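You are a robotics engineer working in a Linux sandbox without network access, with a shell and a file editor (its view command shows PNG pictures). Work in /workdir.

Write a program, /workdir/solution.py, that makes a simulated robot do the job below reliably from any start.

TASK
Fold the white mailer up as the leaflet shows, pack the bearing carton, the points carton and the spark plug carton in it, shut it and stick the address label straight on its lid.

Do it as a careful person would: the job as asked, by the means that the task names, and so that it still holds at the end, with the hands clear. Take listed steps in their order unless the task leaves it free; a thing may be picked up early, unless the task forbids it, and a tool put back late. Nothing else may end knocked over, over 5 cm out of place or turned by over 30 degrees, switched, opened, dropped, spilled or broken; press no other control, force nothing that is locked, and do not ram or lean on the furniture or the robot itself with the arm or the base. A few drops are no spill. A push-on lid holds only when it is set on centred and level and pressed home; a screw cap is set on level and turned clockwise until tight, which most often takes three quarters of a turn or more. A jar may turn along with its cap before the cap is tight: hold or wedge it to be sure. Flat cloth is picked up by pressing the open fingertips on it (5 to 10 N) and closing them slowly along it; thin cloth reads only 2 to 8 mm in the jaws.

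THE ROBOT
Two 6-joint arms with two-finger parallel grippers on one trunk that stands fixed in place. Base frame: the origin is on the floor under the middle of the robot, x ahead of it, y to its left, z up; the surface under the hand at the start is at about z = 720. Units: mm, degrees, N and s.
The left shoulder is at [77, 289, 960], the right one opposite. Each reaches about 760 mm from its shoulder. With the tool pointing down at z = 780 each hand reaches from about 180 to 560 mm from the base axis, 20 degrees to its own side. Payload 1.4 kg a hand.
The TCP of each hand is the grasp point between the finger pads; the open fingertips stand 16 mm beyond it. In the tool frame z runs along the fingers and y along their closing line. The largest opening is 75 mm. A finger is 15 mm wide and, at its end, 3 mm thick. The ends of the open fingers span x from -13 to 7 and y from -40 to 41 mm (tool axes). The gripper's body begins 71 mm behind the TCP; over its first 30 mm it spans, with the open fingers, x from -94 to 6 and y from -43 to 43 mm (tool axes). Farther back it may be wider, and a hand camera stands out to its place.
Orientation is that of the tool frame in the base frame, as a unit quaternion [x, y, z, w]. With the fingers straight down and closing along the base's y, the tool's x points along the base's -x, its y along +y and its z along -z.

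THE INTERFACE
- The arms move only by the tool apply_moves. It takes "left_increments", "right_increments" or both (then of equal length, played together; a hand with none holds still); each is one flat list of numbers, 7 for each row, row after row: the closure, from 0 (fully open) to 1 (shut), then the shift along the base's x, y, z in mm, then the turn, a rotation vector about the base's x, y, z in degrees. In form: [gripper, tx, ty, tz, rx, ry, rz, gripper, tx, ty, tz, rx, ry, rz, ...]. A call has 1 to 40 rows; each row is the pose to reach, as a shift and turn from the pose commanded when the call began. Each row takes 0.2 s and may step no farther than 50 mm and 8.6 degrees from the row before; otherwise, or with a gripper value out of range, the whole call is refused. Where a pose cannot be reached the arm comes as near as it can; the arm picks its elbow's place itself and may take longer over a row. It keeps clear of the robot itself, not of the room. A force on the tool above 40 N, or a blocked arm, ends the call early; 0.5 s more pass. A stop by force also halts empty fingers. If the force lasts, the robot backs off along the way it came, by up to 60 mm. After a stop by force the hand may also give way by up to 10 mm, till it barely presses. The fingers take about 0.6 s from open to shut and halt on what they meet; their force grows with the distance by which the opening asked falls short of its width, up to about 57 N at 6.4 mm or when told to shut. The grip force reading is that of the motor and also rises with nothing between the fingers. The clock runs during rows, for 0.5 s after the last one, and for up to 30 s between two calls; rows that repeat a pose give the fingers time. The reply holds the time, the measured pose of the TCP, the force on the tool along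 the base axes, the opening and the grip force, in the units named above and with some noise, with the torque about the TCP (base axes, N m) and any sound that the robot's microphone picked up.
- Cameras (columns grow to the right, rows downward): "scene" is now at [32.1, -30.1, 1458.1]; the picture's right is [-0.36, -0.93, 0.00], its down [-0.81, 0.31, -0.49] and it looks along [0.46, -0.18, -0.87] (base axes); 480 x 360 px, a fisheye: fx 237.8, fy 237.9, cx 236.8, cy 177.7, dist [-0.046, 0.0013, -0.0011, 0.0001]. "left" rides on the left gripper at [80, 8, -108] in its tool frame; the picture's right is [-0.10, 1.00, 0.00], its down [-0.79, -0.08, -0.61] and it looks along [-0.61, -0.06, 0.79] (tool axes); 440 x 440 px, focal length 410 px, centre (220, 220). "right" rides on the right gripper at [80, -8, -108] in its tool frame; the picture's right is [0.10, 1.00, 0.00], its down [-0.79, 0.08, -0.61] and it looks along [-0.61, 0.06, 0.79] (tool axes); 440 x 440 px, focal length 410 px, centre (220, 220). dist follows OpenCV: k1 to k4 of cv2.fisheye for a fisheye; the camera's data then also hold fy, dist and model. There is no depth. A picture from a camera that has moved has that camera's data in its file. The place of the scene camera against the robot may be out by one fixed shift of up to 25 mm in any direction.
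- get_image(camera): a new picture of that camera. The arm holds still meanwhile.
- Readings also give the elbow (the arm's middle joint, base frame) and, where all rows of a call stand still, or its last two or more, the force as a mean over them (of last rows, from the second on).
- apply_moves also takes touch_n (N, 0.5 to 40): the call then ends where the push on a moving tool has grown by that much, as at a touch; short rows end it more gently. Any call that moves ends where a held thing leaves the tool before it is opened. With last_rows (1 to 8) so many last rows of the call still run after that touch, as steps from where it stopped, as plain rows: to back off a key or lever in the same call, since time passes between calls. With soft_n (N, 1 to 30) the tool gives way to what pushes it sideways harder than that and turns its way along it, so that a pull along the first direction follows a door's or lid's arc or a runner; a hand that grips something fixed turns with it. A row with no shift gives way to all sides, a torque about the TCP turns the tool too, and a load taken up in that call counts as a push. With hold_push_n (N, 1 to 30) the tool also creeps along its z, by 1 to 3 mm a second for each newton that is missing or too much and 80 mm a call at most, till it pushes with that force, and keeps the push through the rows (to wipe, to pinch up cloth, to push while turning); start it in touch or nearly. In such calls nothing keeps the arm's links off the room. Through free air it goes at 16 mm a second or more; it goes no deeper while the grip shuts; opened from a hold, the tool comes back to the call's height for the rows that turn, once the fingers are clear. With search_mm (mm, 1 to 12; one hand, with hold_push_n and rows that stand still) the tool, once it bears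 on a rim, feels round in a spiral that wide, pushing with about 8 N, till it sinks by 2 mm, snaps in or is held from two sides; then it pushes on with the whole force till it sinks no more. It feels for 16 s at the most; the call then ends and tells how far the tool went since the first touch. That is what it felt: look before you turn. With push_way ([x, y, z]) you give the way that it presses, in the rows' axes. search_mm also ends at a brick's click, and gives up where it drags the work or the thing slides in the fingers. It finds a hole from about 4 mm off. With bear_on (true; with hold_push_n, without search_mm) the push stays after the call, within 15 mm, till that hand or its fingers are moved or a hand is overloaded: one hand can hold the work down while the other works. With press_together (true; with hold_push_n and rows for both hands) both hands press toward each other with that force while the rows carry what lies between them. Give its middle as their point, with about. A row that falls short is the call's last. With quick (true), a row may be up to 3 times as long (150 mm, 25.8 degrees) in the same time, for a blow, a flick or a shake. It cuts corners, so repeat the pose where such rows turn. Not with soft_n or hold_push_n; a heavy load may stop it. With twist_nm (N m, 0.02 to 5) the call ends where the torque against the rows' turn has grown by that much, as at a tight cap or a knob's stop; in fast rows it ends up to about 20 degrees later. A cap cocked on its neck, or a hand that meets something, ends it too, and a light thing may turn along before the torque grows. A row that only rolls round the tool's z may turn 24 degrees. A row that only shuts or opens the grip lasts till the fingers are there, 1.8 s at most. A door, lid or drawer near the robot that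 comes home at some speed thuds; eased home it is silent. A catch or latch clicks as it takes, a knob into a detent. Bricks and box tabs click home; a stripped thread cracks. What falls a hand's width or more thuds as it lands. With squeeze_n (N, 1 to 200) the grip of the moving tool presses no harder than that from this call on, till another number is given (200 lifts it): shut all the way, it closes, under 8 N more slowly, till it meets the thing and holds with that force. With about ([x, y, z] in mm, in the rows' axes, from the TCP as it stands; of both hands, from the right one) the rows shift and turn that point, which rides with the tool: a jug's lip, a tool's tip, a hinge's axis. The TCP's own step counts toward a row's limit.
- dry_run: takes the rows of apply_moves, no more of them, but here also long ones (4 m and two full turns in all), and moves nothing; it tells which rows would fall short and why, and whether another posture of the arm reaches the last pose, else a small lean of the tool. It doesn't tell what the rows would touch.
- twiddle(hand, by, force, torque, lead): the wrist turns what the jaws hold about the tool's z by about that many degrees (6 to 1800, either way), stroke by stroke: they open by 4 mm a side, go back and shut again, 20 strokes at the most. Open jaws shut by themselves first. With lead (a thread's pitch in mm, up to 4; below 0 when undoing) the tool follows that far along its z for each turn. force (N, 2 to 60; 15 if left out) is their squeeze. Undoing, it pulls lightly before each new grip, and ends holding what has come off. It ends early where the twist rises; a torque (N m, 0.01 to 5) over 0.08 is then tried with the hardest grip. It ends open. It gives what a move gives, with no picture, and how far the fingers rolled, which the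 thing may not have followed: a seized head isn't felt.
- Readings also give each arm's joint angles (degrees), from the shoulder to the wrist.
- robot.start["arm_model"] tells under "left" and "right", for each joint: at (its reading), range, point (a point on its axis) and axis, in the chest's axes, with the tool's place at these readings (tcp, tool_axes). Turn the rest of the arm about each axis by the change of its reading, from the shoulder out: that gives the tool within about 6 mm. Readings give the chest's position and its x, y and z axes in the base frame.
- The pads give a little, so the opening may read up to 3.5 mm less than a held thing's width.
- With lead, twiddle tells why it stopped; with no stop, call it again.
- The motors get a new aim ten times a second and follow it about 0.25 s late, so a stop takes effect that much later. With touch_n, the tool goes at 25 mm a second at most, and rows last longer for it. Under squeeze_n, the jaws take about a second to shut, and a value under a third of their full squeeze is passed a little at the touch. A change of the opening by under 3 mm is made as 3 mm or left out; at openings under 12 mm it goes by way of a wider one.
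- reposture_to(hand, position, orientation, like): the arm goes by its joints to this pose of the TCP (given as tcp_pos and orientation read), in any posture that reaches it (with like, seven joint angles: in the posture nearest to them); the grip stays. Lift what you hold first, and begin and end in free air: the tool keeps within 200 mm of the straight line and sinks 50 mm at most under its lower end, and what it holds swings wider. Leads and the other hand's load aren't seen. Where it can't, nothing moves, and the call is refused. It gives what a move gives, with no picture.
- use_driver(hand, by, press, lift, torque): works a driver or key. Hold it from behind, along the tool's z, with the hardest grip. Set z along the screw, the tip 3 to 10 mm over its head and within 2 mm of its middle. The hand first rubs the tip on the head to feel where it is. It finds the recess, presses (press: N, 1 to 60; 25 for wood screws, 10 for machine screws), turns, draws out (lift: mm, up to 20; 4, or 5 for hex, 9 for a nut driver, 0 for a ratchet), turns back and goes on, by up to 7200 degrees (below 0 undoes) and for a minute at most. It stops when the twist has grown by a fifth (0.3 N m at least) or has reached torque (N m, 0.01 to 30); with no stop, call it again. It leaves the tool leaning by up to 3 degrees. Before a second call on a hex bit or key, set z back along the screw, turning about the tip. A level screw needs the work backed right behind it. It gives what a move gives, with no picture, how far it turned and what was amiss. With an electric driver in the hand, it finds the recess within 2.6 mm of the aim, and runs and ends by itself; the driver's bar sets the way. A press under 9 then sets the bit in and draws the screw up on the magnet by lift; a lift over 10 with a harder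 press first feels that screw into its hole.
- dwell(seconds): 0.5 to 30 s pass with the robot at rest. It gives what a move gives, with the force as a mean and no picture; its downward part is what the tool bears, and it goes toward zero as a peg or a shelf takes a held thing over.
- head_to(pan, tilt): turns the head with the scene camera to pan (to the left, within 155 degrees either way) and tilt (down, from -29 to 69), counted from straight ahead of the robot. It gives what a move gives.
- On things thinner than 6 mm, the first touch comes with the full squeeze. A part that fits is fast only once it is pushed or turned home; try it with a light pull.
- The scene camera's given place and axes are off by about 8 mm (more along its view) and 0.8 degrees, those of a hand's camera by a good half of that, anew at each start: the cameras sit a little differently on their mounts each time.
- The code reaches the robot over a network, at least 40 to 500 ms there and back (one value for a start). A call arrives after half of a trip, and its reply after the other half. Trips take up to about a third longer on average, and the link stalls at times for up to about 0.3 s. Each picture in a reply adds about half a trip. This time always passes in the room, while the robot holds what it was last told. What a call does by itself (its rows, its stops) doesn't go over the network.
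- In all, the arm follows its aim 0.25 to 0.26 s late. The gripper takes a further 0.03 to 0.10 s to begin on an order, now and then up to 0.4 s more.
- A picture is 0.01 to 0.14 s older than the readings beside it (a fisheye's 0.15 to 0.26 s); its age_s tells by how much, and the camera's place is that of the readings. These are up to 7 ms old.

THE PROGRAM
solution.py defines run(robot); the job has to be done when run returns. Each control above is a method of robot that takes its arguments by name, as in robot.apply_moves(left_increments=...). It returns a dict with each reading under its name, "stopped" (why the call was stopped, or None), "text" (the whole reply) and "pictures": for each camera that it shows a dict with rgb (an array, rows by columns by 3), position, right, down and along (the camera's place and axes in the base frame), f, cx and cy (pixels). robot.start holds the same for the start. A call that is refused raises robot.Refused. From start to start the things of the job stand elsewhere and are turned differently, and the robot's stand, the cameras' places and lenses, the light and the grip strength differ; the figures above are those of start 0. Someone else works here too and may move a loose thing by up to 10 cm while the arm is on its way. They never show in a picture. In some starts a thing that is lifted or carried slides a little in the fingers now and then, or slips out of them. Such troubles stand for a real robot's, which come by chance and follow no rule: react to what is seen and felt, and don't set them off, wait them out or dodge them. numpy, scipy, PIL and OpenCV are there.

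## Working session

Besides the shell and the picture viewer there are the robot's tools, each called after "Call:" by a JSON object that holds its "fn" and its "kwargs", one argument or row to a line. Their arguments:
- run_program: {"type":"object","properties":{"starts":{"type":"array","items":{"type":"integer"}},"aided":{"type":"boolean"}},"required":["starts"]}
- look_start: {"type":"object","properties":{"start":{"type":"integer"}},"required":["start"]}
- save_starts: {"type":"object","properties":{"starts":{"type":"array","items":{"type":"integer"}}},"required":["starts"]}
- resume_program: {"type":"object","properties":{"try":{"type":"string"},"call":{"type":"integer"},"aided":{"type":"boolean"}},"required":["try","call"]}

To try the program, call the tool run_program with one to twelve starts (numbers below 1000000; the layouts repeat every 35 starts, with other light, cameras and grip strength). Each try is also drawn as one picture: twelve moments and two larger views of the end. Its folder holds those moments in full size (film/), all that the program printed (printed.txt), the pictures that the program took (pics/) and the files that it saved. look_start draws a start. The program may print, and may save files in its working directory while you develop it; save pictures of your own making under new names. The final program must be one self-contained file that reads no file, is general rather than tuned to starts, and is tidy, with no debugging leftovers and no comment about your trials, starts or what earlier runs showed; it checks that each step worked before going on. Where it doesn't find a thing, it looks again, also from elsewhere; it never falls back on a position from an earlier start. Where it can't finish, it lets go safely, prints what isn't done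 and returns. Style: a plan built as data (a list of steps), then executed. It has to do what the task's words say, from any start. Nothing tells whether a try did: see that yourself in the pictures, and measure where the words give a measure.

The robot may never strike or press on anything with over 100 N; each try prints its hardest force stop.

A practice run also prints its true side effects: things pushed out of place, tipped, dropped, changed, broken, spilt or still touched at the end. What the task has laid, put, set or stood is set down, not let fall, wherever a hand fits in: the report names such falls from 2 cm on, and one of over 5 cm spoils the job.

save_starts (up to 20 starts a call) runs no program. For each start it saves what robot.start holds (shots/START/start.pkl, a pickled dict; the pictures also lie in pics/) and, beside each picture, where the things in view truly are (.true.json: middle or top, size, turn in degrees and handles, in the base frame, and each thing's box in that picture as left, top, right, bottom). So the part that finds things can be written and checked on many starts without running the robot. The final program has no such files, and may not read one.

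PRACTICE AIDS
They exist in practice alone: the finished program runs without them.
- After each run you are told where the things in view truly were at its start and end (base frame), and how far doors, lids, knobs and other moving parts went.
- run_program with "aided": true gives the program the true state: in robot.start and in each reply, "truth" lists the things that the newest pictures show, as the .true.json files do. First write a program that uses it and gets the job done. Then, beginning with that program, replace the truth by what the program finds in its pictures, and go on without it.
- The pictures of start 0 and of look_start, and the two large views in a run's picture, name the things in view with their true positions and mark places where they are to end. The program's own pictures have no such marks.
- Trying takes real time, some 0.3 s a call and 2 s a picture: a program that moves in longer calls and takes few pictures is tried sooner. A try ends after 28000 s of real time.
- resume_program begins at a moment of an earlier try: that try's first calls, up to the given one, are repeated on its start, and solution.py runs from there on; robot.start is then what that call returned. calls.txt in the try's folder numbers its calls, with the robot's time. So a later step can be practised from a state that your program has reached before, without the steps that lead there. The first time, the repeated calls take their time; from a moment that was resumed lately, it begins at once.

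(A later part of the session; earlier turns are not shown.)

```bash
cd /workdir && cat src/c_see.py src/d_cal.py
```

```text
# ---------------------------------------------------------------- pictures

def sample(image, uv):
    return map_coordinates(image, [uv[..., 1], uv[..., 0]], order=1, cval=0.0)


def blur(image, sigma):
    return cv2.GaussianBlur(np.asarray(image, np.float32), (0, 0), sigma)


def grown(mask, size):
    """A mask widened by so many cells, or narrowed if that is below 0."""
    disc = cv2.getStructuringElement(cv2.MORPH_ELLIPSE, (2 * abs(size) + 1,) * 2)
    return (cv2.dilate if size > 0 else cv2.erode)(mask.astype(np.uint8), disc) > 0


class View:
    """A picture with the pose of the camera that took it. Its colours are measured against the table's."""

    def __init__(self, picture):
        self.pose = pose_of(picture["position"], picture["right"], picture["down"], picture["along"])
        self.focal = np.array([picture["f"], picture.get("fy", picture["f"])])
        self.centre = np.array([picture["cx"], picture["cy"]]) - 0.5
        self.fisheye = [] if picture.get("dist") is None else list(picture["dist"])
        #@ self.rgb=picture["rgb"]
        r, g, b = rgb = np.moveaxis(blur(picture["rgb"], 0.7) + 3, 2, 0)
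        brown = (1.6 * b < r) & (r < 2.7 * b) & (1.2 * g < r) & (r < 1.75 * g) & (g > 50)
        r, g, b = rgb / np.float32(np.median(rgb[:, brown], 1) if brown.sum() > 2000 else (125, 85, 60))[:, None, None]
        self.light, self.red, self.blue = g, np.log(r / g), np.log(b / g)
        self.card = (b - r) / 1.4                               # 1 on white card, 0 on the table
        self.foreign = np.minimum(np.hypot(self.red, self.blue) / 0.42, 1)
        self.free = np.ones_like(g)                             # 0 where the picture tells nothing

    def project(self, points, pose=None):
        p = apply(inv(self.pose if pose is None else pose), points)
        if not self.fisheye:
            return p[..., :2] / np.maximum(p[..., 2:], 1.0) * self.focal + self.centre
        radius = np.maximum(np.hypot(p[..., 0], p[..., 1]), 1e-9)
        angle = np.arctan2(radius, p[..., 2])
        bent = angle * np.polyval([*self.fisheye[::-1], 1], angle ** 2)
        return p[..., :2] * (bent / radius)[..., None] * self.focal + self.centre

    def plan(self, image, height=0.0):
        """An image of this view as it falls on the map's grid at a height over the table."""
        uv = self.project(GRID + (TABLE + height) * UP).astype(np.float32)
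        return cv2.remap(np.asarray(image, np.float32), uv[..., 0], uv[..., 1], cv2.INTER_LINEAR)

    def hide(self, middles, radii):
        """Marks what lies behind some balls as not seen."""
        self.free = self.free.copy()
        for middle, radius in zip(middles, radii):
            ray = middle - self.pose[:3, 3]
            if ray @ self.pose[:3, 2] > 20:
                across = unit(np.cross(ray, self.pose[:3, 0]))
                ring = [cos(a) * across + sin(a) * np.cross(unit(ray), across) for a in range(0, 360, 30)]
                cv2.fillConvexPoly(self.free, self.project(middle + (radius + 6) * np.array(ring)).round().astype(np.int32), 0)

    def cover(self, faces, zoom=1):
        """The pixels that some faces cover. A face is a pose and an outline in its plane z = 0."""
        mask = np.zeros(np.multiply(self.free.shape, zoom), np.uint8)
        for T, polygon in faces:
            ring = np.c_[polygon, np.zeros(len(polygon))]
            ring = np.linspace(ring, np.roll(ring, -1, 0), 3, endpoint=False, axis=1).reshape(-1, 3)
            uv = np.clip((self.project(apply(T, ring)) + 0.5) * zoom - 0.5, -9000, 9000)
            cv2.fillPoly(mask, [np.round(uv * 8).astype(np.int32)], 1, shift=3)
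        return mask


PITCH = 5.0
GRID = np.stack(np.meshgrid(np.arange(-150, 1101, PITCH), np.arange(-800, 801, PITCH), 0), -1)[:, :, 0]


def cell(points):
    """The map's column and row of points."""
    return (np.asarray(points)[..., :2] - GRID[0, 0, :2]) / PITCH


def peak(plan):
    """The highest value on a map, and its place."""
    return plan.max(), GRID.reshape(-1, 3)[plan.argmax()]


def rectangle(length, width):
    return mirrored([(length / 2, -width / 2), (length / 2, width / 2)])


def cuboid(T, size):
    """The faces of a block that stands with the middle of its foot at T."""
    x, y, z = size
    T = T @ shift(z=z / 2)
    return [(T @ facing @ shift(z=s * depth / 2), outline) for s in (-1, 1) for facing, depth, outline in (
        (rz(0), z, rectangle(x, y)), (rx(90), y, rectangle(x, z)), (ry(90), x, rectangle(z, y)))]


def edge_points(polygon, step=4.0):
    """Points along a counter-clockwise outline in the plane z = 0, and the outward normals there."""
    corners = np.c_[polygon, np.zeros(len(polygon))]
    runs = np.roll(corners, -1, 0) - corners
    counts = (np.linalg.norm(runs, axis=1) / step).astype(int)
    shares = np.concatenate([(np.arange(count) + 0.5) / count for count in counts if count])
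    corners, runs = np.repeat(corners, counts, 0), np.repeat(runs, counts, 0)
    return corners + shares[:, None] * runs, unit(np.cross(runs, UP))


def placed_edges(poses, points, normals):
    """Edge points, their normals and their tangents, each taken to the base frame by its pose."""
    turned = lambda vectors: (poses[..., :3, :3] @ vectors[..., None])[..., 0]
    return turned(points) + poses[..., :3, 3], turned(normals), turned(np.cross(UP, normals))


def seen_edges(view, points, normals, tangents):
    """The pixels of edge points, and the way outward across the edge there."""
    uv = view.project(points)
    across, along = (unit(view.project(points + way) - uv + 1e-9) for way in (normals, tangents))
    return uv, unit(across - along * (across * along).sum(1, keepdims=True) + 1e-9)


def outline(view, faces, step=4.0):
    """The edge points that lie on the faces' common outline in a view: their faces' numbers, the points, their normals."""
    edges = [edge_points(polygon, step) for _, polygon in faces]
    numbers = np.repeat(np.arange(len(faces)), [len(points) for points, _ in edges])
    points, normals = (np.vstack(part) for part in zip(*edges))
    uv, across = seen_edges(view, *placed_edges(np.array([T for T, _ in faces])[numbers], points, normals))
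    mask = view.cover(faces, 3)
    outside = np.all([map_coordinates(mask, 3 * (uv + d * across).T[::-1] + 1, order=0, cval=1) == 0 for d in (0.6, 1.8, 3)], 0)
    return numbers[outside], points[outside], normals[outside]


def seek(view, parts, frame, reach, yaws, step):
    """Tries a grid of shifts and turns of frame for the one at which outlines stand out best.

    Each part is an image and a function that gives, for a frame, faces that are bright in it.
    """
    pixels = step * view.focal[0] / np.linalg.norm(frame[:3, 3] - view.pose[:3, 3])
    parts = [(blur(image, 0.7 * pixels), faces_at) for image, faces_at in parts]
    line = np.arange(-int(reach / step), int(reach / step) + 1) * step
    shifts, best = np.array([(x, y, 0) for x in line for y in line]), (-np.inf, frame)
    for yaw in yaws:
        scores = np.zeros(len(shifts))
        for image, faces_at in parts:
            faces = faces_at(frame @ rz(yaw))
            numbers, points, normals = outline(view, faces, 2 * step)
            edges = placed_edges(np.array([T for T, _ in faces])[numbers], points, normals)
            uv, across = view.project(edges[0] + shifts[:, None]), 1.3 * pixels * seen_edges(view, *edges)[1]
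            fall = (sample(image, uv - across) - sample(image, uv + across)) * sample(view.free, uv + across)
            scores += fall.sum(1) / max(len(points), 1)
        if scores.max() > best[0]:
            best = scores.max(), shift(*shifts[scores.argmax()]) @ frame @ rz(yaw)
    return best[1]


def find_edges(view, image, edges, reach):
    """Seeks, across each edge, the steepest outward fall of image: which are found, where, and the way across."""
    uv, across = seen_edges(view, *edges)
    offsets = np.arange(-reach - 1, reach + 1.01, 0.25)
    line = uv[:, None] + across[:, None] * offsets[:, None]
    profile = sample(image, line)
    fall = profile[:, :-8] - profile[:, 8:]
    best = fall.argmax(1)
    found = (fall.max(1) > 0.15) & (sample(view.free, line).min(1) > 0.99) & (best > 0) & (best < fall.shape[1] - 1)
    return found, uv + across * offsets[4:-4][best][:, None], across


def fit_shape(view, image, faces_at, x, spread, reaches):
    """Fits the parameters x of faces_at(x), which may move by about spread, to the outline in an image.

    Gives the parameters, the information on them and the share of the visible outline that fits.
    """
    prior, spread = np.array(x, float), np.array(spread, float)
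    for reach in reaches:
        numbers, points, normals = outline(view, faces_at(x))
        edges_at = lambda x: placed_edges(np.array([T for T, _ in faces_at(x)])[numbers], points, normals)
        found, seen, across = find_edges(view, image, edges_at(x), reach)
        if found.sum() < 12:
            return prior, np.zeros((len(x), len(x))), 0.0
        misses = lambda x: ((view.project(edges_at(x)[0][found]) - seen[found]) * across[found]).sum(1)
        slope = (np.array([misses(x + d) for d in np.eye(len(x)) * 0.01]) - misses(x)).T / 0.01
        for _ in range(3):
            miss = misses(x)
            weight = 1 / (1 + (miss / (0.25 * reach)) ** 2)
            information = slope.T @ (weight[:, None] * slope)
            x = x - np.linalg.solve(information + np.diag(spread ** -2), slope.T @ (weight * miss) + (x - prior) / spread ** 2)
    uv, across = seen_edges(view, *edges_at(x))
    visible = np.minimum(*(sample(view.free, uv + d * across) for d in (-reach - 1, reach + 1))) > 0.99
    return x, information, (np.abs(misses(x)) < 0.5 * reach).sum() / max(visible.sum(), 1)


def fit_place(view, image, faces_at, frame, rise=0.01):
    """Fits the place and turn of a level thing, and its height by about rise: its frame, and the share that fits."""
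    frame_of = lambda x: shift(*x[:3]) @ frame @ rz(x[3])
    x, _, share = fit_shape(view, image, lambda x: faces_at(frame_of(x)), np.zeros(4), (20, 20, rise, 10),
                            (3, 2, 2) if view.fisheye else (10, 7, 5, 3, 3))
    return frame_of(x), share


# ---------------------------------------------------------------- finding things

BLANK = mirrored([
    (0, -111.5), (4, -112.3), (7.2, -114.5), (9.3, -118), (10, -122.3), (99.5, -122.3), (100, -120.5), (133, -118),
    (157.6, -104.1), (157.6, -68), (153.7, -64.3), (153.7, -63.3), (165, -63.3), (165, -59), (230.3, -56), (230.3, -44),
    (233, -43), (233, -22), (230.3, -21), (230.3, 21), (233, 22), (233, 43), (230.3, 44), (230.3, 56), (165, 59.2),
    (165, 63.3), (153.7, 63.3), (153.7, 64.3), (157.6, 68), (157.6, 104.3), (133, 118.7), (101, 120.8), (100, 122.4),
    (97, 123.5), (101, 126.7), (109, 130.6), (115.3, 135.3), (121.7, 141.5), (133.6, 157), (144.2, 176), (144.2, 217.7),
    (94, 235.2), (93.5, 242.5), (87.8, 242.5), (87.8, 277), (86.3, 283.5), (82, 290), (76, 294.8), (68, 297.3), (0, 297.3)])
LABEL, FEEDER = (90, 60), (118, 120, 75)


def blank_faces(frame):
    return [(frame @ shift(z=CARD), BLANK)]


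def label_faces(frame):
    """The label's frame lies at its middle; x runs from its free end into the feeder."""
    return [(frame, rectangle(*LABEL))]


def feeder_faces(frame):
    return cuboid(frame @ shift(37.5, 0, -FEEDER[2]), FEEDER)


def find_blank(view):
    """The flat blank's frame from a scene picture, and the share of its outline that is seen there."""
    plan = view.plan(np.clip(4 * view.card - 1, 0, 1))
    half, best = 66, (-np.inf,)
    for yaw in range(-180, 180, 4):
        inside = np.zeros((2 * half + 1,) * 2, np.float32)
        corners = np.array(BLANK) @ rz(yaw)[:2, :2].T / PITCH + half
        cv2.fillPoly(inside, [np.round(corners * 8).astype(np.int32)], 1.0, shift=3)
        score, place = peak(cv2.filter2D(plan, -1, blur(inside, 0.8) - blur(inside, 3), borderType=cv2.BORDER_CONSTANT))
        best = max(best, (score, *place[:2], yaw))
    return fit_place(view, view.card, blank_faces, on_table(*best[1:]))


def match_blank(view, frame, search):
    """Where the blank seems to lie for this view's camera pose: its frame, the information on it, the share seen."""
    pivot = view.pose[:3, 3] + view.pose[:3, 2] * (TABLE - view.pose[2, 3]) / min(view.pose[2, 2], -0.5)
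    pivot, rest = shift(*pivot), shift(*-pivot) @ frame
    pivot = seek(view, [(np.clip(3 * view.card - 0.5, 0, 1), lambda T: blank_faces(T @ rest))], pivot, search,
                 np.arange(-int(search / 7.5), int(search / 7.5) + 1) * 1.5, 3.0)
    x, _, _ = fit_shape(view, view.card, lambda x: blank_faces(pivot @ nudge(x) @ rest), np.zeros(6), (50, 50, 30, 8, 8, 8),
                        (4, 3, 3, 2, 2) if view.fisheye else (14, 10, 7, 5, 3, 2, 2))
    frame = pivot @ nudge(x) @ rest
    _, information, share = fit_shape(view, view.card, lambda x: blank_faces(frame @ nudge(x)), np.zeros(6), np.ones(6), (2,))
    return frame, information, share


def find_table(view):
    """The cells of the map that belong to the table."""
    bare = grown(view.plan(view.foreign < 0.45) > 0.5, -3)
    _, labels, sizes, _ = cv2.connectedComponentsWithStats(bare.astype(np.uint8))
    parts = [k for k in range(1, len(sizes)) if sizes[k, 4] > 600 and 150 < GRID[labels == k][:, 0].mean() < 850]
    hull = cv2.convexHull(np.argwhere(np.isin(labels, parts))[:, ::-1].astype(np.int32))
    return grown(cv2.fillConvexPoly(np.zeros(bare.shape, np.uint8), hull, 1), 3)


class Carton:
    """One of the things to pack: its size, the measure of its colour, its place in the mailer, and the fingers' dip there."""

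    def __init__(self, name, size, colour, slot, dip):
        self.name, self.size, self.colour, self.slot, self.dip = name, size, colour, slot, dip
        self.frame = None           # its x runs along the faces that are gripped

    def faces(self, frame):
        return cuboid(frame, self.size)

    def coloured(self, view, where):
        """How much of this carton's colour shows at its best place among some cells of the map, and that place."""
        colour = self.colour(view) * view.free * (view.light > 0.2)
        return peak(blur(view.plan(colour, self.size[2]), 2.5) * where)

    def find(self, view, where):
        """The carton's frame on the table, or None."""
        score, place = self.coloured(view, where)
        if score < 0.12:
            return None
        frame = seek(view, [(view.foreign, self.faces)], on_table(*place[:2], 0), 30, range(0, 180, 10), 2.5)
        frame, share = fit_place(view, view.foreign, self.faces, frame)
        #@ self.note=score,share
        return frame if share > 0.4 else None


def is_blue(view):
    return view.blue - view.red > 1.05


def is_red(view):
    return view.red > 0.27


def is_yellow(view):
    return (view.blue < -0.3) & (view.red < 0.15)


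def list_cartons():
    return [Carton("bearing carton", (52, 52, 18), is_blue, (-22, 28), 50),
            Carton("points carton", (40, 60, 20), is_red, (-22, -26), 75),
            Carton("spark plug carton", (88, 24, 24), is_yellow, (41, 2), 58)]


def find_label(view, where):
    """The frame of the label on its feeder, or None."""
    grey = (view.blue - view.red > 0.4) * view.free
    white, dark = (view.plan(grey * shade, FEEDER[2]) * where for shade in (view.light > 1.5, view.light < 1.2))
    score, place = peak(blur(grown(dark > 0.5, -1), 10) * grown(where, -12))
    if score < 0.15:
        return None
    place = peak((blur(white, 4) - blur(white, 14)) * (np.linalg.norm(GRID - place, axis=2) < 95))[1]
    light = np.minimum(view.light / 2.2, 1)
    frame = seek(view, [(light, label_faces), (view.foreign, feeder_faces)], shift(*place[:2], TABLE + FEEDER[2]), 24,
                 range(-90, 91, 6), 3.0)
    frame, share = fit_place(view, light, label_faces, frame)
    #@ NOTE[:]=score,share
    return frame if share > 0.5 else None


def mailer_faces(frame, angles):
    poses = {name: frame @ folded(name, angles) for name in PANELS}
    return [(poses[name] @ shift(z=z), PANELS[name][3]) for name in PANELS for z in (0, CARD)]


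def best_angle(view, frame, angles, name, tried):
    """Of some angles of a crease, the one at which the mailer best covers the card that is seen."""
    card = np.clip((view.blue - view.red) / 0.63, 0, 1) * (view.light > 0.75)
    evidence = (card - 0.55) * view.free
    scores = [(view.cover(mailer_faces(frame, {**angles, name: a})) * evidence).sum() - 0.05 * abs(a - angles.get(name, 0))
              for a in tried]
    return tried[int(np.argmax(scores))]


def fit_mailer(view, frame, angles, spreads):
    """The mailer's frame and angles, of which those in spreads are unsure by so much; and the share that fits."""
    frame_of = lambda x: shift(*x[:2]) @ frame @ rz(x[2])
    angles_of = lambda x: {**angles, **dict(zip(spreads, x[3:]))}
    x, information, share = fit_shape(
        view, view.card, lambda x: mailer_faces(frame_of(x), angles_of(x)),
        np.r_[0, 0, 0, [angles.get(name, 0.0) for name in spreads]], (10, 10, 4, *spreads.values()), (4, 3, 2, 2))
    return frame_of(x), angles_of(x), share


# ---------------------------------------------------------------- calibration

class Survey:
    """Works out the errors of the arms and cameras from pictures of the flat blank."""

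    def __init__(self, arms):
        self.arms = arms
        self.places = []            # x, y and yaw of the blank, each time that it has lain still
        self.sightings = []
        self.tips = {}              # where each hand's camera shows its open fingertips
        self.scene_error = np.zeros(6)

    def add(self, arm, view, given, frame, information):
        """Notes a sighting by an arm's camera, or by the scene camera, whose pose is read as given."""
        slack = np.diag([0.5, 0.5, 0.5, 0.15, 0.15, 0.15]) ** 2
        weight = np.linalg.cholesky(np.linalg.inv(np.linalg.inv(information + 1e-4 * np.eye(6)) + slack)).T
        self.sightings.append((arm, given, inv(view.pose) @ frame, weight, len(self.places) - 1))

    def solve(self):
        count = len(ARM_MEAN)
        for_arm = {arm: slice(k * count, (k + 1) * count) for k, arm in enumerate(self.arms)}
        scene, places = slice(2 * count, 2 * count + 6), slice(2 * count + 6, None)
        mean = np.r_[ARM_MEAN, ARM_MEAN, np.zeros(6)]
        spread = np.r_[ARM_SPREAD, ARM_SPREAD, 14, 14, 16, 0.8, 0.8, 0.8]

        def misses(x, sighting):
            arm, given, seen, weight, place = sighting
            camera = given @ nudge(x[scene]) if arm is None else arm.camera(given, x[for_arm[arm]])
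            T = inv(camera @ seen) @ on_table(*x[places][3 * place:3 * place + 3])
            return weight @ np.r_[T[:3, 3], rotvec(T)]

        def tip_misses(x, arm):
            view, pixels = self.tips[arm]
            return (view.project(OPEN_TIPS, arm.lens @ nudge(x[for_arm[arm]][MOUNT])) - pixels).ravel() / 1.2

        x = np.r_[self.arms[0].errors, self.arms[1].errors, self.scene_error, np.ravel(self.places)]
        index = np.arange(len(x))
        terms = [(misses, s, np.r_[index[scene if s[0] is None else for_arm[s[0]]], index[places][3 * s[4]:3 * s[4] + 3]])
                 for s in self.sightings] + [(tip_misses, arm, index[for_arm[arm]][MOUNT]) for arm in self.tips]
        for _ in range(3):
            normal = np.diag(np.r_[spread ** -2.0, np.full(len(x) - len(spread), 1e-6)])
            gradient = np.r_[(x[:len(mean)] - mean) / spread ** 2, np.zeros(len(x) - len(spread))]
            sizes = []
            for function, item, used in terms:
                miss = function(x, item)
                slope = np.array([function(x + 0.01 * (index == k), item) - miss for k in used]).T / 0.01
                weight = 1 / np.sqrt(1 + miss @ miss / 25)
                normal[np.ix_(used, used)] += weight * slope.T @ slope
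                gradient[used] += weight * slope.T @ miss
                sizes.append(np.linalg.norm(miss))
            x = x - np.linalg.solve(normal, gradient)
        for arm in self.arms:
            arm.errors = x[for_arm[arm]]
        self.scene_error, self.places = x[scene], list(x[places].reshape(-1, 3))
        return np.array(sizes)


def find_tips(views):
    """The pixels of the two fingertips, from pictures of one hand's camera with its fingers open."""
    reds = [view.light * np.exp(view.red) for view in views]
    bright = np.max([red / np.percentile(red, 90) for red in reds], 0)
    dark = cv2.morphologyEx((bright < 0.62).astype(np.uint8), cv2.MORPH_OPEN, np.ones((3, 3)))
    labels = cv2.connectedComponents(dark)[1]
    hand = (dark > 0) & np.isin(labels, labels[-40])
    tips = []
    for first in (0, hand.shape[1] // 2):
        rows, columns = np.nonzero(hand[:, first:first + hand.shape[1] // 2])
        tips.append([first + columns[rows <= rows.min() + 3].mean(), rows.min() - 0.5])
    return np.array(tips), hand


OPEN_TIPS = np.array([[5.5, -39.5, 16], [5.5, 39.5, 16]])
```

```bash
cd /workdir && cat src/e_job.py src/e_place.py
```

```text
# ---------------------------------------------------------------- the robot at the table

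HEAD = dict(pan=0.0, tilt=58.0)
SPRING = {"front": 4, "back": 4, "lid": 5, "tuck": 6, "ear": 10, "wing": 8, "inner": 6, "outer": 2, "top": 3}


def face_points(faces, step=12.0):
    """Points on the edges of faces, and on the lines from there to their middles."""
    rims = [apply(T, np.vstack([edge_points(polygon, min(step, np.ptp(polygon, axis=0).max() - 1))[0],
                                np.c_[polygon, np.zeros(len(polygon))]])) for T, polygon in faces]
    return np.vstack([np.linspace(rim, rim.mean(0), 3, endpoint=False).reshape(-1, 3) for rim in rims])


def footprint(polygons):
    """The cells of the map that some outlines cover."""
    mask = np.zeros(GRID.shape[:2], np.uint8)
    for polygon in polygons:
        cv2.fillPoly(mask, [np.round(cell(polygon) * 8).astype(np.int32)], 1, shift=3)
    return mask > 0


def laid(T, polygon):
    return apply(T, np.c_[polygon, np.zeros(len(polygon))])


def distance_to(cells):
    """A function that gives how far points lie from some cells of the map."""
    distances = PITCH * cv2.distanceTransform((~cells).astype(np.uint8), cv2.DIST_L2, 5)
    return lambda points: sample(distances, cell(points))


class Job:
    """The robot, and what it knows of the things on the table."""

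    def __init__(self, robot):
        self.rig = Rig(robot)
        self.left, self.right = self.arms = self.rig.arms
        self.survey = Survey(self.arms)
        self.masks = {}             # where each hand's open fingers leave its camera's view free
        self.frame = None           # the mailer's
        self.angles = {}            # of its creases that have been bent
        self.cartons = list_cartons()
        self.label = None           # its frame on the feeder
        self.table = self.clutter = np.zeros(GRID.shape[:2], bool)
        self.backdrop = 1.0         # where the scene camera has the bare table behind the mailer

    def other(self, arm):
        return self.right if arm is self.left else self.left

    # Looking

    def look(self, arm=None):
        """A picture from an arm's camera or from the scene camera, with its corrected pose."""
        name = arm.name if arm else "scene"
        self.rig.wait()
        view = View(self.rig.call("get_image", camera=name)["pictures"][name])
        if arm:
            view.given, view.pose = arm.q, arm.camera(arm.q, arm.errors)
            view.free = self.masks.get(arm, view.free)
        else:
            view.given, view.pose = view.pose, view.pose @ nudge(self.survey.scene_error)
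        for seen in self.arms:
            if seen is not arm:
                view.hide(*seen.body(seen.q, seen.opening))
        #@ log_view(self,view,name)
        return view

    def locate(self, *unsure):
        """Finds the mailer anew, and the angles of its creases; those named may stand at any angle."""
        for attempt in range(2):
            view = self.look()
            view.free = view.free * self.backdrop
            frame, angles, share = self.fit(view, self.frame, unsure)
            if share < 0.7:
                other = seek(view, [(np.clip(2 * view.card, 0, 1), lambda T: mailer_faces(T, self.angles))],
                             self.frame, 126, range(-35, 36, 5), 6.0)
                frame, angles, share = max((frame, angles, share), self.fit(view, other, unsure), key=lambda fit: fit[2])
            #@ log_locate(self,frame,angles,share,unsure)
            if share > 0.55:
                self.frame, self.angles = frame, angles
                return
            self.park()
        raise Failed("the mailer isn't seen as it should be")

    def fit(self, view, frame, unsure):
        angles = dict(self.angles)
        for _ in range(2 if unsure else 1):
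            for name in unsure:
                angles[name] = best_angle(view, frame, angles, name, np.arange(-90, 151, 8.0))
                angles[name] = best_angle(view, frame, angles, name, angles[name] + np.arange(-6, 7, 2.0))
            frame, angles, share = fit_mailer(view, frame, angles, {name: SPRING[name.split()[-1]] for name in angles})
        return frame, angles, share

    def confirm(self):
        """With a hand on its way to the mailer: checks that it still lies there."""
        before = self.frame
        self.locate()
        if max(np.divide(gap(before, self.frame), (15, 6))) > 1:
            raise Moved("the mailer has been moved")

    def find(self, finder, what):
        """Looks for a thing with the scene camera, then with the hands' cameras from round the table."""
        where = grown(self.table, -2)
        frame = finder(self.look(), where)
        if frame is None:
            self.park()
            frame = finder(self.look(), where)
        for arm in self.arms:
            for x, y, azimuth in ((330, 430, 60), (470, 400, 20), (420, 220, 0)):
                if frame is None:
                    self.swing_to(arm, Way(shift(x, y * arm.side, TABLE + 280) @ heading(azimuth * arm.side, 95, 180), OPEN))
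                    frame = finder(self.look(arm), where)
            if frame is None:
                self.park(arm)
        if frame is None:
            raise Failed("the %s isn't found" % what)
        return frame

    def map_table(self):
        """Finds the table and all that stands on it."""
        self.park()
        view = self.look()
        self.table = find_table(view)
        self.label = self.find(find_label, "label")
        for carton in self.cartons:
            carton.frame = self.find(carton.find, carton.name)
        loose = grown(view.cover(blank_faces(self.frame) + [f for c in self.cartons for f in c.faces(c.frame)]), 4)
        feeder = view.cover(feeder_faces(self.label) + label_faces(self.label))
        other = grown((view.foreign > 0.6) & ~loose & (view.free > 0), -1)
        beyond = GRID[..., 0] > GRID[self.table][:, 0].min() + 120
        self.clutter = grown(view.plan(other & ~grown(feeder, 4)) > 0.5, -2) & beyond
        self.clutter = grown(self.clutter, 3) | footprint(laid(*face) for face in feeder_faces(self.label) + label_faces(self.label))
        self.backdrop = 1.0 - grown(other | (feeder > 0), 2)
        #@ log_map(self,view)

    # Moving through free air

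    def obstacles(self, but=None):
        faces = mailer_faces(self.frame, self.angles)[::2] if self.frame is not None else []
        if self.label is not None:
            faces += feeder_faces(self.label) + label_faces(self.label)
        for carton in self.cartons:
            faces += carton.faces(carton.frame) if carton is not but and carton.frame is not None else []
        rim = GRID[self.clutter & ~grown(self.clutter, -1)][::3]
        return cKDTree(np.vstack([rim + (TABLE + z) * UP for z in (20, 65)] + ([face_points(faces)] if faces else [[UP]])))

    def clearance(self, arm, q, width, obstacles, load=0.0):
        """How far an arm, with a load of that radius in its fingers, keeps from the things, the table and the other arm."""
        middles, radii = arm.body(q, width)
        other = self.other(arm)
        others, sizes = other.body(other.goal, other.width)
        tip = arm.tip_at(q)[:3, 3]
        return min((obstacles.query(middles)[0] - radii).min(), (middles[:, 2] - radii).min() - TABLE,
                   (np.linalg.norm(middles[:, None] - others, axis=2) - radii[:, None] - sizes).min(),
                   obstacles.query(tip)[0] - load)

    def swing_to(self, arm, way, carrying=None):
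        """Takes a hand by its joints to a pose, over whatever stands between."""
        way, obstacles = as_way(way), self.obstacles(carrying)
        width = max(arm.width, way.width or 0)
        load = max(carrying.size) / 2 if carrying else 0
        clear = lambda q: self.clearance(arm, q, width, obstacles, load)
        end = arm.solve(way.tip)
        needed, routes = min(14, clear(arm.goal) - 2, clear(end) - 2), []
        for rise in (0, 25, 50, 90, 140, 200):
            level = min(arm.wanted[2, 3], way.tip[2, 3]) + rise
            try:
                route = [arm.solve(shift(z=max(level - T[2, 3], rise / 2)) @ T) for T in (arm.wanted, way.tip) if rise] + [end]
            except Failed:
                continue
            routes.append((min(clear(q) for a, b in zip([arm.goal] + route, route)
                               for q in np.linspace(a, b, 3 + int(np.abs(b - a).max() / 6))), route))
            if routes[-1][0] >= needed:
                break
        least, route = max(routes, key=lambda found: found[0])
        #@ if least<needed: print('   tight swing',arm.name,round(least),round(needed),way.tip[:3,3].round())
        self.rig.move({arm: [Way(joints=q) for q in route[:-1]] + [Way(width=way.width, joints=end)]}, 120 if carrying else 200)

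    def park(self, *arms):
        for arm in arms or sorted(self.arms, key=lambda arm: -arm.wanted[2, 3]):
            rest = tool((230, 500 * arm.side, 930), -UP, rotate(rz(45 * arm.side), (-1, 0, 0)))
            if gap(arm.wanted, rest)[0] > 5:
                self.swing_to(arm, rest)

    # Paths at the mailer are given in its frame and as for the left hand; the right hand mirrors them.

    def placed(self, paths):
        return {arm: [as_way(way).placed(self.frame, arm.side) for way in ways] for arm, ways in paths.items()}

    def move(self, arm, *ways, **options):
        self.rig.move(self.placed({arm: ways}), **options)

    def follow(self, arm, *ways, **options):
        self.rig.follow(self.placed({arm: ways}), **options)

    def swing(self, arm, way, carrying=None):
        self.swing_to(arm, self.placed({arm: [way]})[arm][0], carrying)

    def draw_back(self, arm, distance, **options):
        self.rig.move({arm: [SLACK, arm.wanted @ shift(z=-distance)]}, **options)

    def stand_off(self, *arms):
        """Takes hands to where they wait beside the mailer without hiding it."""
        for arm in arms:
            self.swing_to(arm, shift(330, np.clip(self.frame[1, 3], -40, 120) + 370 * arm.side, TABLE + 190)
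                          @ heading(15 * arm.side, 80, 180))

    def let_go(self):
        """Brings both hands clear, whatever they were doing."""
        for arm in self.arms:
            arm.goal, arm.push, arm.extra = arm.q.copy(), np.zeros(6), np.zeros(3)
            self.rig.move({arm: [SLACK]})
        for arm in sorted(self.arms, key=lambda arm: -arm.wanted[2, 3]):
            for act in (lambda: self.rig.grip(arm, min(arm.opening + 16, OPEN)), lambda: self.draw_back(arm, 70, speed=50),
                        lambda: self.park(arm)):
                try:
                    act()
                except Failed:
                    arm.goal = arm.q.copy()

    # Calibration

    def survey_poses(self, arm, count):
        """Varied poses, well over the table, from which a hand's camera sees the blank."""
        random, poses = np.random.default_rng(len(self.survey.sightings)), []
        while len(poses) < count:
            T = rz(random.uniform(-80, 20) * arm.side) @ ry(180 - random.uniform(-20, 45)) @ rx(random.uniform(-25, 25))
            T = T @ rz(random.uniform(-100, 100))
            camera = T @ inv(TIP) @ arm.lens
            target = apply(self.frame, [random.uniform(-130, 130), random.uniform(-60, 170), 0])
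            T[:3, 3] = target - rotate(camera, [0, -0.2, 1]) * random.uniform(230, 340) - camera[:3, 3]
            q, room = arm.exact(T)
            if room > 12 and camera[2, 2] < -0.55 and T[2, 3] > TABLE + 115 and 230 < T[0, 3] < 620:
                poses.append(q)
        route = [arm.goal]
        while poses:
            route.append(poses.pop(int(np.argmin([np.abs(q - route[-1]).max() for q in poses]))))
        return route[1:]

    def sight_blank(self):
        """Finds the flat blank with the scene camera."""
        self.park()
        view = self.look()
        frame, share = find_blank(view)
        if share < 0.45:
            raise Failed("the flat mailer isn't found")
        return frame, view

    def calibrate(self, count):
        """Learns the errors of the arms and cameras from pictures of the blank where it lies now."""
        survey = self.survey
        self.frame, scene = self.sight_blank()
        survey.places.append([*self.frame[:2, 3], yaw_of(self.frame)])
        survey.add(None, scene, scene.given, *match_blank(scene, self.frame, 3)[:2])
        for arm in self.arms:
            views = []
            for q in self.survey_poses(arm, count):
                self.swing_to(arm, Way(arm.tip_at(q), OPEN))
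                views.append(self.look(arm))
            if gap(self.sight_blank()[0], on_table(*survey.places[-1]))[0] > 8:
                raise Moved("the mailer has been moved")
            if arm not in self.masks:
                tips, hand = find_tips(views)
                survey.tips[arm], self.masks[arm] = (views[0], tips), 1.0 - grown(hand, 3).astype(np.float32)
            used = 0
            for view in views:
                view.free, view.pose = self.masks[arm], arm.camera(view.given, arm.errors)
                frame, information, share = match_blank(view, on_table(*survey.places[-1]), 45 if used < 3 else 15)
                if share > 0.7:
                    survey.add(arm, view, view.given, frame, information)
                    sizes = survey.solve()
                    used += 1
            #@ print('   cal',arm.name,used,sizes.round(1))
            if used < count / 2:
                raise Failed("the %s hand's camera doesn't see the blank well" % arm.name)
        self.frame = on_table(*survey.places[-1])


# ---------------------------------------------------------------- making room

def box(left, right, front, back):
    return [(left, front), (right, front), (right, back), (left, back)]


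class Station:
    """Where the mailer lies for a stage of the work: the nearest place to the robot's middle at which all that
    the mailer and the low parts of the hands sweep is free. The farther left it lies, the more it is turned."""

    def __init__(self, x, least_y, turn, card, hands):
        self.x, self.least_y, self.turn = x, least_y, turn
        self.card = card
        self.rim = np.vstack([edge_points(polygon, 8)[0] for polygon in card + hands])

    def at(self, y):
        return on_table(self.x, y, -90 + self.turn * (y - self.least_y))

    def place(self, job):
        room = distance_to(job.clutter)
        places = [self.at(y) for y in range(self.least_y, 241, 5)]
        return next((T for T in places if room(apply(T, self.rim)).min() > 16), places[-1])

    def suits(self, job):
        """Whether the mailer lies well enough where it is."""
        best = self.place(job)
        x, y = job.frame[:2, 3]
        return (abs(x - self.x) < 14 and best[1, 3] - 25 < y < max(best[1, 3] + 25, 60)
                and abs(wrap(yaw_of(job.frame) - yaw_of(self.at(y)))) < 4.5
                and distance_to(job.clutter)(apply(job.frame, self.rim)).min() > 4 or max(np.divide(gap(best, job.frame), (6, 2))) < 1)


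FLAT = Station(418, 20, 0.11, [BLANK, box(-250, 250, -160, 70)], [box(0, 271, -135, 65)])
LEFT_SIDE = Station(415, 10, 0.08, [box(-255, 233, -125, 125)], [])
RIGHT_SIDE = Station(395, 10, 0.03, [box(-110, 255, -125, 125)], [box(0, 303, -171, 186), box(0, 360, -156, 96)])
SHUTTING = Station(425, 0, 0.0, [box(-150, 150, -100, 100)], [box(0, 195, -100, 130)])
STATIONS = (FLAT, LEFT_SIDE, RIGHT_SIDE, SHUTTING)
PIVOT = shift(0, 60)            # the middle of the flat blank


def drag_route(job, target):
    """Poses of the flat blank, a stroke apart, that take it to target past the things that can't be moved."""
    room = distance_to(job.clutter | (GRID[..., 0] < 120))
    rim = edge_points(BLANK, 12)[0]
    frame_at = lambda p: on_table(*p) @ inv(PIVOT)
    clear = lambda p: room(apply(frame_at(p), rim)).min()
    start, end = (np.r_[(T @ PIVOT)[:2, 3], yaw_of(T)] for T in (job.frame, target))
    needed, turn, routes = min(20, clear(start) - 3, clear(end) - 3), wrap(end[2] - start[2]), []
    for yaw in start[2] + np.array([turn, turn - 360 * np.sign(turn)]):
        routes.append([start, np.r_[end[:2], yaw]])
        routes += [[start, np.r_[x, y, start[2]], np.r_[x, y, yaw], np.r_[end[:2], yaw]]
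                   for x in range(400, 501, 20) for y in range(0, 261, 20)]
    strokes = lambda a, b: max(np.linalg.norm((b - a)[:2]) / 110, abs(b - a)[2] / 45)
    for route in sorted(routes, key=lambda route: sum(map(strokes, route, route[1:])) + 0.01 * len(route)):
        legs = [(a, b) for a, b in zip(route, route[1:]) if strokes(a, b) > 0.12 or b is route[-1]]
        if all(clear(p) >= needed for a, b in legs for p in np.linspace(a, b, 2 + int(8 * strokes(a, b)))):
            return [frame_at(p) for a, b in legs for p in np.linspace(a, b, 2 + int(strokes(a, b)))[1:]]
    raise Failed("there is no room to turn the mailer")


def between_frames(A, B, count):
    """Frames of the mailer, evenly from A to B."""
    return [blend(A @ PIVOT, B @ PIVOT, s) @ inv(PIVOT) for s in np.linspace(0, 1, count)]


def drag(job, target):
    """One stroke: both hands press on the flat blank and slide it to target."""
    frames = between_frames(job.frame, target, 3 + int(max(np.divide(gap(job.frame @ PIVOT, target @ PIVOT), (20, 8)))))
    middle, on_top = frames[len(frames) // 2], distance_to(~job.table)
    points = np.array([(x, y, CARD) for x in range(-140, 141, 10) for y in range(-100, 221, 10)
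                       if cv2.pointPolygonTest(np.float32(BLANK), (x, y), True) > 13])
    points = points[np.minimum(on_top(apply(job.frame, points)), on_top(apply(target, points))) > 25]
    paths = {}
    for arm in job.arms:
        x, y, _ = (middle @ PIVOT)[:3, 3]
        point = points[np.linalg.norm(apply(middle, points) - (np.clip(x, 350, 480), y + 145 * arm.side, TABLE), axis=1).argmin()]
        paths[arm] = [shift(*apply(T, point)) @ heading(-5 * arm.side, 72, 180) for T in frames]
        job.swing_to(arm, Way(shift(z=45) @ paths[arm][0], 0))
    job.rig.move({arm: [shift(z=6) @ path[0]] for arm, path in paths.items()})
    job.rig.settle(*job.arms, within=1.5, tries=2)
    job.rig.move({arm: [path[0], Way(push=-7 * UP)] for arm, path in paths.items()}, 40)
    job.rig.follow({arm: [Way(T, push=3.0 * unit((T - last)[:3, 3] + 1e-6) - 7 * UP, loose=UP) for last, T in zip(path, path[1:])]
                    + [Way(path[-1], push=2.5 * unit((path[-1] - path[-2])[:3, 3] + 1e-6) - 7 * UP, loose=UP)]
                    for arm, path in paths.items()}, most=3, speed=60)
    #@ [brief(job,'dragged',a,'') for a in job.arms]
    job.rig.move({arm: [Way(push=-6 * UP), SLACK, shift(z=40) @ path[-1]] for arm, path in paths.items()})
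    job.frame = target
    job.stand_off(*job.arms)


def shove(job, arm, target):
    """Slides the mailer by its standing front wall."""
    jaws = lambda height=0: shift(-35, -62, 36 + height) @ heading(0, 75, 180)
    job.swing(arm, Way(jaws(80), 40))
    job.confirm()
    job.move(arm, jaws(80), jaws())
    job.rig.settle(arm)
    job.rig.grip(arm, 0, 20)
    job.frame = target
    job.move(arm, jaws(), speed=50)
    job.rig.settle(arm)
    job.rig.grip(arm, 40)
    job.move(arm, jaws(80))
    job.stand_off(arm)


def bring(job, station):
    """Brings the mailer to a station, after taking the cartons out of its way and out of that of later stages."""
    for _ in range(14):
        flat = job.angles.get("front", 0) < 45
        there = station.suits(job)
        route = [job.frame] + ([] if there else drag_route(job, station.place(job)) if flat else [station.place(job)])
        ahead = STATIONS[STATIONS.index(station):]
        swept = [laid(T, polygon) for A, B in zip(route, route[1:] + route[-1:]) for T in between_frames(A, B, 8)
                 for polygon in (station.card if there or not flat else [BLANK])]
        swept += [laid(later.place(job), polygon) for later in ahead for polygon in later.card]
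        if clear_cartons(job, footprint(swept)):
            job.locate()
        elif there:
            return
        else:
            drag(job, route[1]) if flat else shove(job, job.right if max(T[1, 3] for T in route) < 110 else job.left, route[1])
            job.locate()
    raise Failed("the mailer doesn't get to its place")


# ---------------------------------------------------------------- the cartons

def carton_grasp(carton, dip, turn=0, roll=180):
    """The fingertips' pose in a carton's frame, and the width between them."""
    return rz(turn) @ shift(z=carton.size[2] / 2 - 1) @ heading(0, dip, roll), carton.size[1 - turn // 90 % 2]


def like_turns(carton):
    """The turns that leave a carton's shape as it is."""
    return range(0, 360, 90 if carton.size[0] == carton.size[1] else 180)


def reach_of(job, arm, grasp, width, obstacles):
    """How well a hand can come to a grasp: the least of its room to its limits and to the things round it."""
    room = arm.room(grasp, grasp @ shift(z=-70), shift(z=40) @ grasp)
    if room < 3:
        return room
    raised = shift(z=14) @ grasp
    return min(room, *(job.clearance(arm, arm.exact(T)[0], min(width + 24, OPEN), obstacles) for T in (raised, raised @ shift(z=-60))))


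def packing_grasp(job, carton, frame, obstacles):
    """The hand, and the carton's frame among its like turns, that serve best for packing it; and how well."""
    arm = job.left if frame[1, 3] > 0 else job.right
    grasp, width = carton_grasp(carton, carton.dip)
    reach, turn = max((reach_of(job, arm, frame @ rz(turn) @ grasp, width, obstacles), turn) for turn in like_turns(carton))
    return arm, frame @ rz(turn), reach


def pick(job, arm, carton, grasp, width):
    """Takes a carton from the table, after a close look at it."""
    job.swing_to(arm, Way(carton.frame @ grasp @ shift(z=-70), OPEN))
    job.rig.settle(arm, within=1.5, tries=2)
    view = job.look(arm)
    seen = carton.find(view, np.linalg.norm(GRID - carton.frame[:3, 3] * (1, 1, 0), axis=2) < 70)
    if seen is None:
        raise Moved("the %s isn't where it was" % carton.name)
    seen = fit_place(view, view.foreign, carton.faces, seen, 5.0)[0]
    seen = min((seen @ rz(turn) for turn in like_turns(carton)), key=lambda T: gap(T, carton.frame)[1])
    #@ print('   close look',carton.name,(seen-carton.frame)[:3,3],round(wrap(yaw_of(seen)-yaw_of(carton.frame)),1),carton.note)
    if max(np.divide(gap(seen, carton.frame), (28, 20))) > 1:
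        raise Moved("the %s has been moved" % carton.name)
    job.rig.move({arm: [Way(seen @ grasp @ shift(z=-35), min(width + 24, OPEN))]})
    job.rig.settle(arm)
    job.rig.move({arm: [seen @ grasp]}, 60)
    job.rig.settle(arm, tries=2)
    job.rig.grip(arm, 0, 8)
    job.rig.wait(1)
    check_held(arm, carton, width)
    job.rig.move({arm: [shift(z=22) @ seen @ grasp]}, 60)


def check_held(arm, carton, width):
    if not width - 6 < arm.opening < width + 3:
        raise Failed("the %s isn't in the fingers" % carton.name)


def set_down(job, arm, carton, frame, grasp, width):
    job.rig.move({arm: [shift(z=7) @ frame @ grasp]}, 60)
    job.rig.settle(arm)
    check_held(arm, carton, width)
    job.rig.move({arm: [shift(z=-2.5) @ frame @ grasp]}, 30)
    job.rig.grip(arm, width + 7)
    carton.frame = frame


def move_aside(job, carton, swept):
    """Sets a carton down clear of the swept cells, and turned as the packing grasp needs."""
    obstacles = job.obstacles(carton)
    others = footprint(laid(c.frame, rectangle(*c.size[:2])) for c in job.cartons if c is not carton)
    rim = edge_points(rectangle(*carton.size[:2]), 10)[0]
    limits = [(distance_to(cells), least) for cells, least in ((swept, 40), (job.clutter, 45), (others, 45), (~job.table, 22))]
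    here = carton.frame[:3, 3]
    side = 1 if here[1] > 0 else -1
    spots = [(x, y, yaw) for x in range(260, 661, 20) for y in range(-600, 641, 20) for yaw in range(-40, 41, 20)]
    cost = lambda x, y, yaw: (0.4 * np.hypot(x - here[0], y - here[1]) + np.hypot(x - 420, y - 330 * side)
                              + abs(yaw - np.degrees(np.arctan2(y - 300 * side, x - 60))))
    grasps = [(arm, *carton_grasp(carton, dip, turn, roll), dip) for arm, turn, dip, roll
              in product(job.arms, range(0, 360, 90), (90, 70, 50), (0, 180))]
    grasps = [(min(reach_of(job, arm, carton.frame @ grasp, width, obstacles), 10) + dip / 50 - width / 20 + arm.side * side,
               arm, grasp, width) for arm, grasp, width, dip in grasps if width < 65]
    grasps.sort(key=lambda option: -option[0])
    #@ if grasps[0][0]<6: print('   grasps',[round(g[0],1) for g in grasps[:8]])
    free = (frame for frame in (on_table(*spot) for spot in sorted(spots, key=lambda spot: cost(*spot)))
            if all(room(apply(frame, rim)).min() > least for room, least in limits))
    for frame in islice((frame for frame in free if packing_grasp(job, carton, frame, obstacles)[2] > 8), 40):
        for (merit, arm, grasp, width), turn in product(grasps[:6], like_turns(carton)):
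            end = frame @ rz(turn)
            if merit > min(6, grasps[0][0] - 2) and reach_of(job, arm, end @ grasp, width, obstacles) > 5:
                #@ print('   aside',carton.name,here,round(yaw_of(carton.frame)),'->',frame[:2,3],round(yaw_of(frame)),arm.name,round(merit),width)
                pick(job, arm, carton, grasp, width)
                job.swing_to(arm, shift(z=22) @ end @ grasp, carton)
                set_down(job, arm, carton, end, grasp, width)
                job.rig.move({arm: [Way(width=min(width + 24, OPEN)), shift(z=50) @ end @ grasp]})
                job.stand_off(arm)
                return
    raise Failed("there is no free place for the " + carton.name)


def clear_cartons(job, swept):
    """Moves one carton that lies in or at the swept cells, if there is one; tells whether it did."""
    view, room = job.look(), distance_to(swept)
    for carton in job.cartons:
        seen = carton.find(view, grown(job.table, -2))
        carton.frame = carton.frame if seen is None else seen
    for carton in job.cartons:
        if room(laid(carton.frame, rectangle(*carton.size[:2]))).min() < 14:
            carton.frame = job.find(carton.find, carton.name)
            move_aside(job, carton, swept)
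            return True
    return False


def inside(job):
    """The cells of the map over the mailer's floor."""
    return footprint([laid(job.frame, box(-85, 85, -55, 55))])


def is_packed(job, carton):
    return carton.coloured(job.look(), inside(job))[0] > 0.12


def pack(job, carton):
    carton.frame = job.find(carton.find, carton.name)
    arm, frame, reach = packing_grasp(job, carton, carton.frame, job.obstacles(carton))
    if reach < 4:
        move_aside(job, carton, footprint(laid(job.frame, polygon) for polygon in SHUTTING.card))
        arm, frame, reach = packing_grasp(job, carton, carton.frame, job.obstacles(carton))
    grasp, width = carton_grasp(carton, carton.dip)
    carton.frame = frame
    pick(job, arm, carton, grasp, width)
    over = lambda x, y, z: job.frame @ shift(x, y, z) @ rz(90) @ grasp
    (x, y), beside = carton.slot, -175 * arm.side
    job.swing_to(arm, over(beside, -35, 25), carton)
    job.locate()
    check_held(arm, carton, width)
    job.rig.move({arm: [over(beside, -35, 76), over(x, min(y, 0), 76), over(x, y, 70)]}, 100)
    job.rig.settle(arm, within=1.5, tries=2)
    set_down(job, arm, carton, job.frame @ shift(x, y, CARD) @ rz(90), grasp, width)
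    #@ brief(job,'set',arm,arm.name)
    job.rig.move({arm: [over(x, y, 66), over(x, min(y, 0), 76), over(beside, -35, 90)]}, 100)
    job.stand_off(arm)
```

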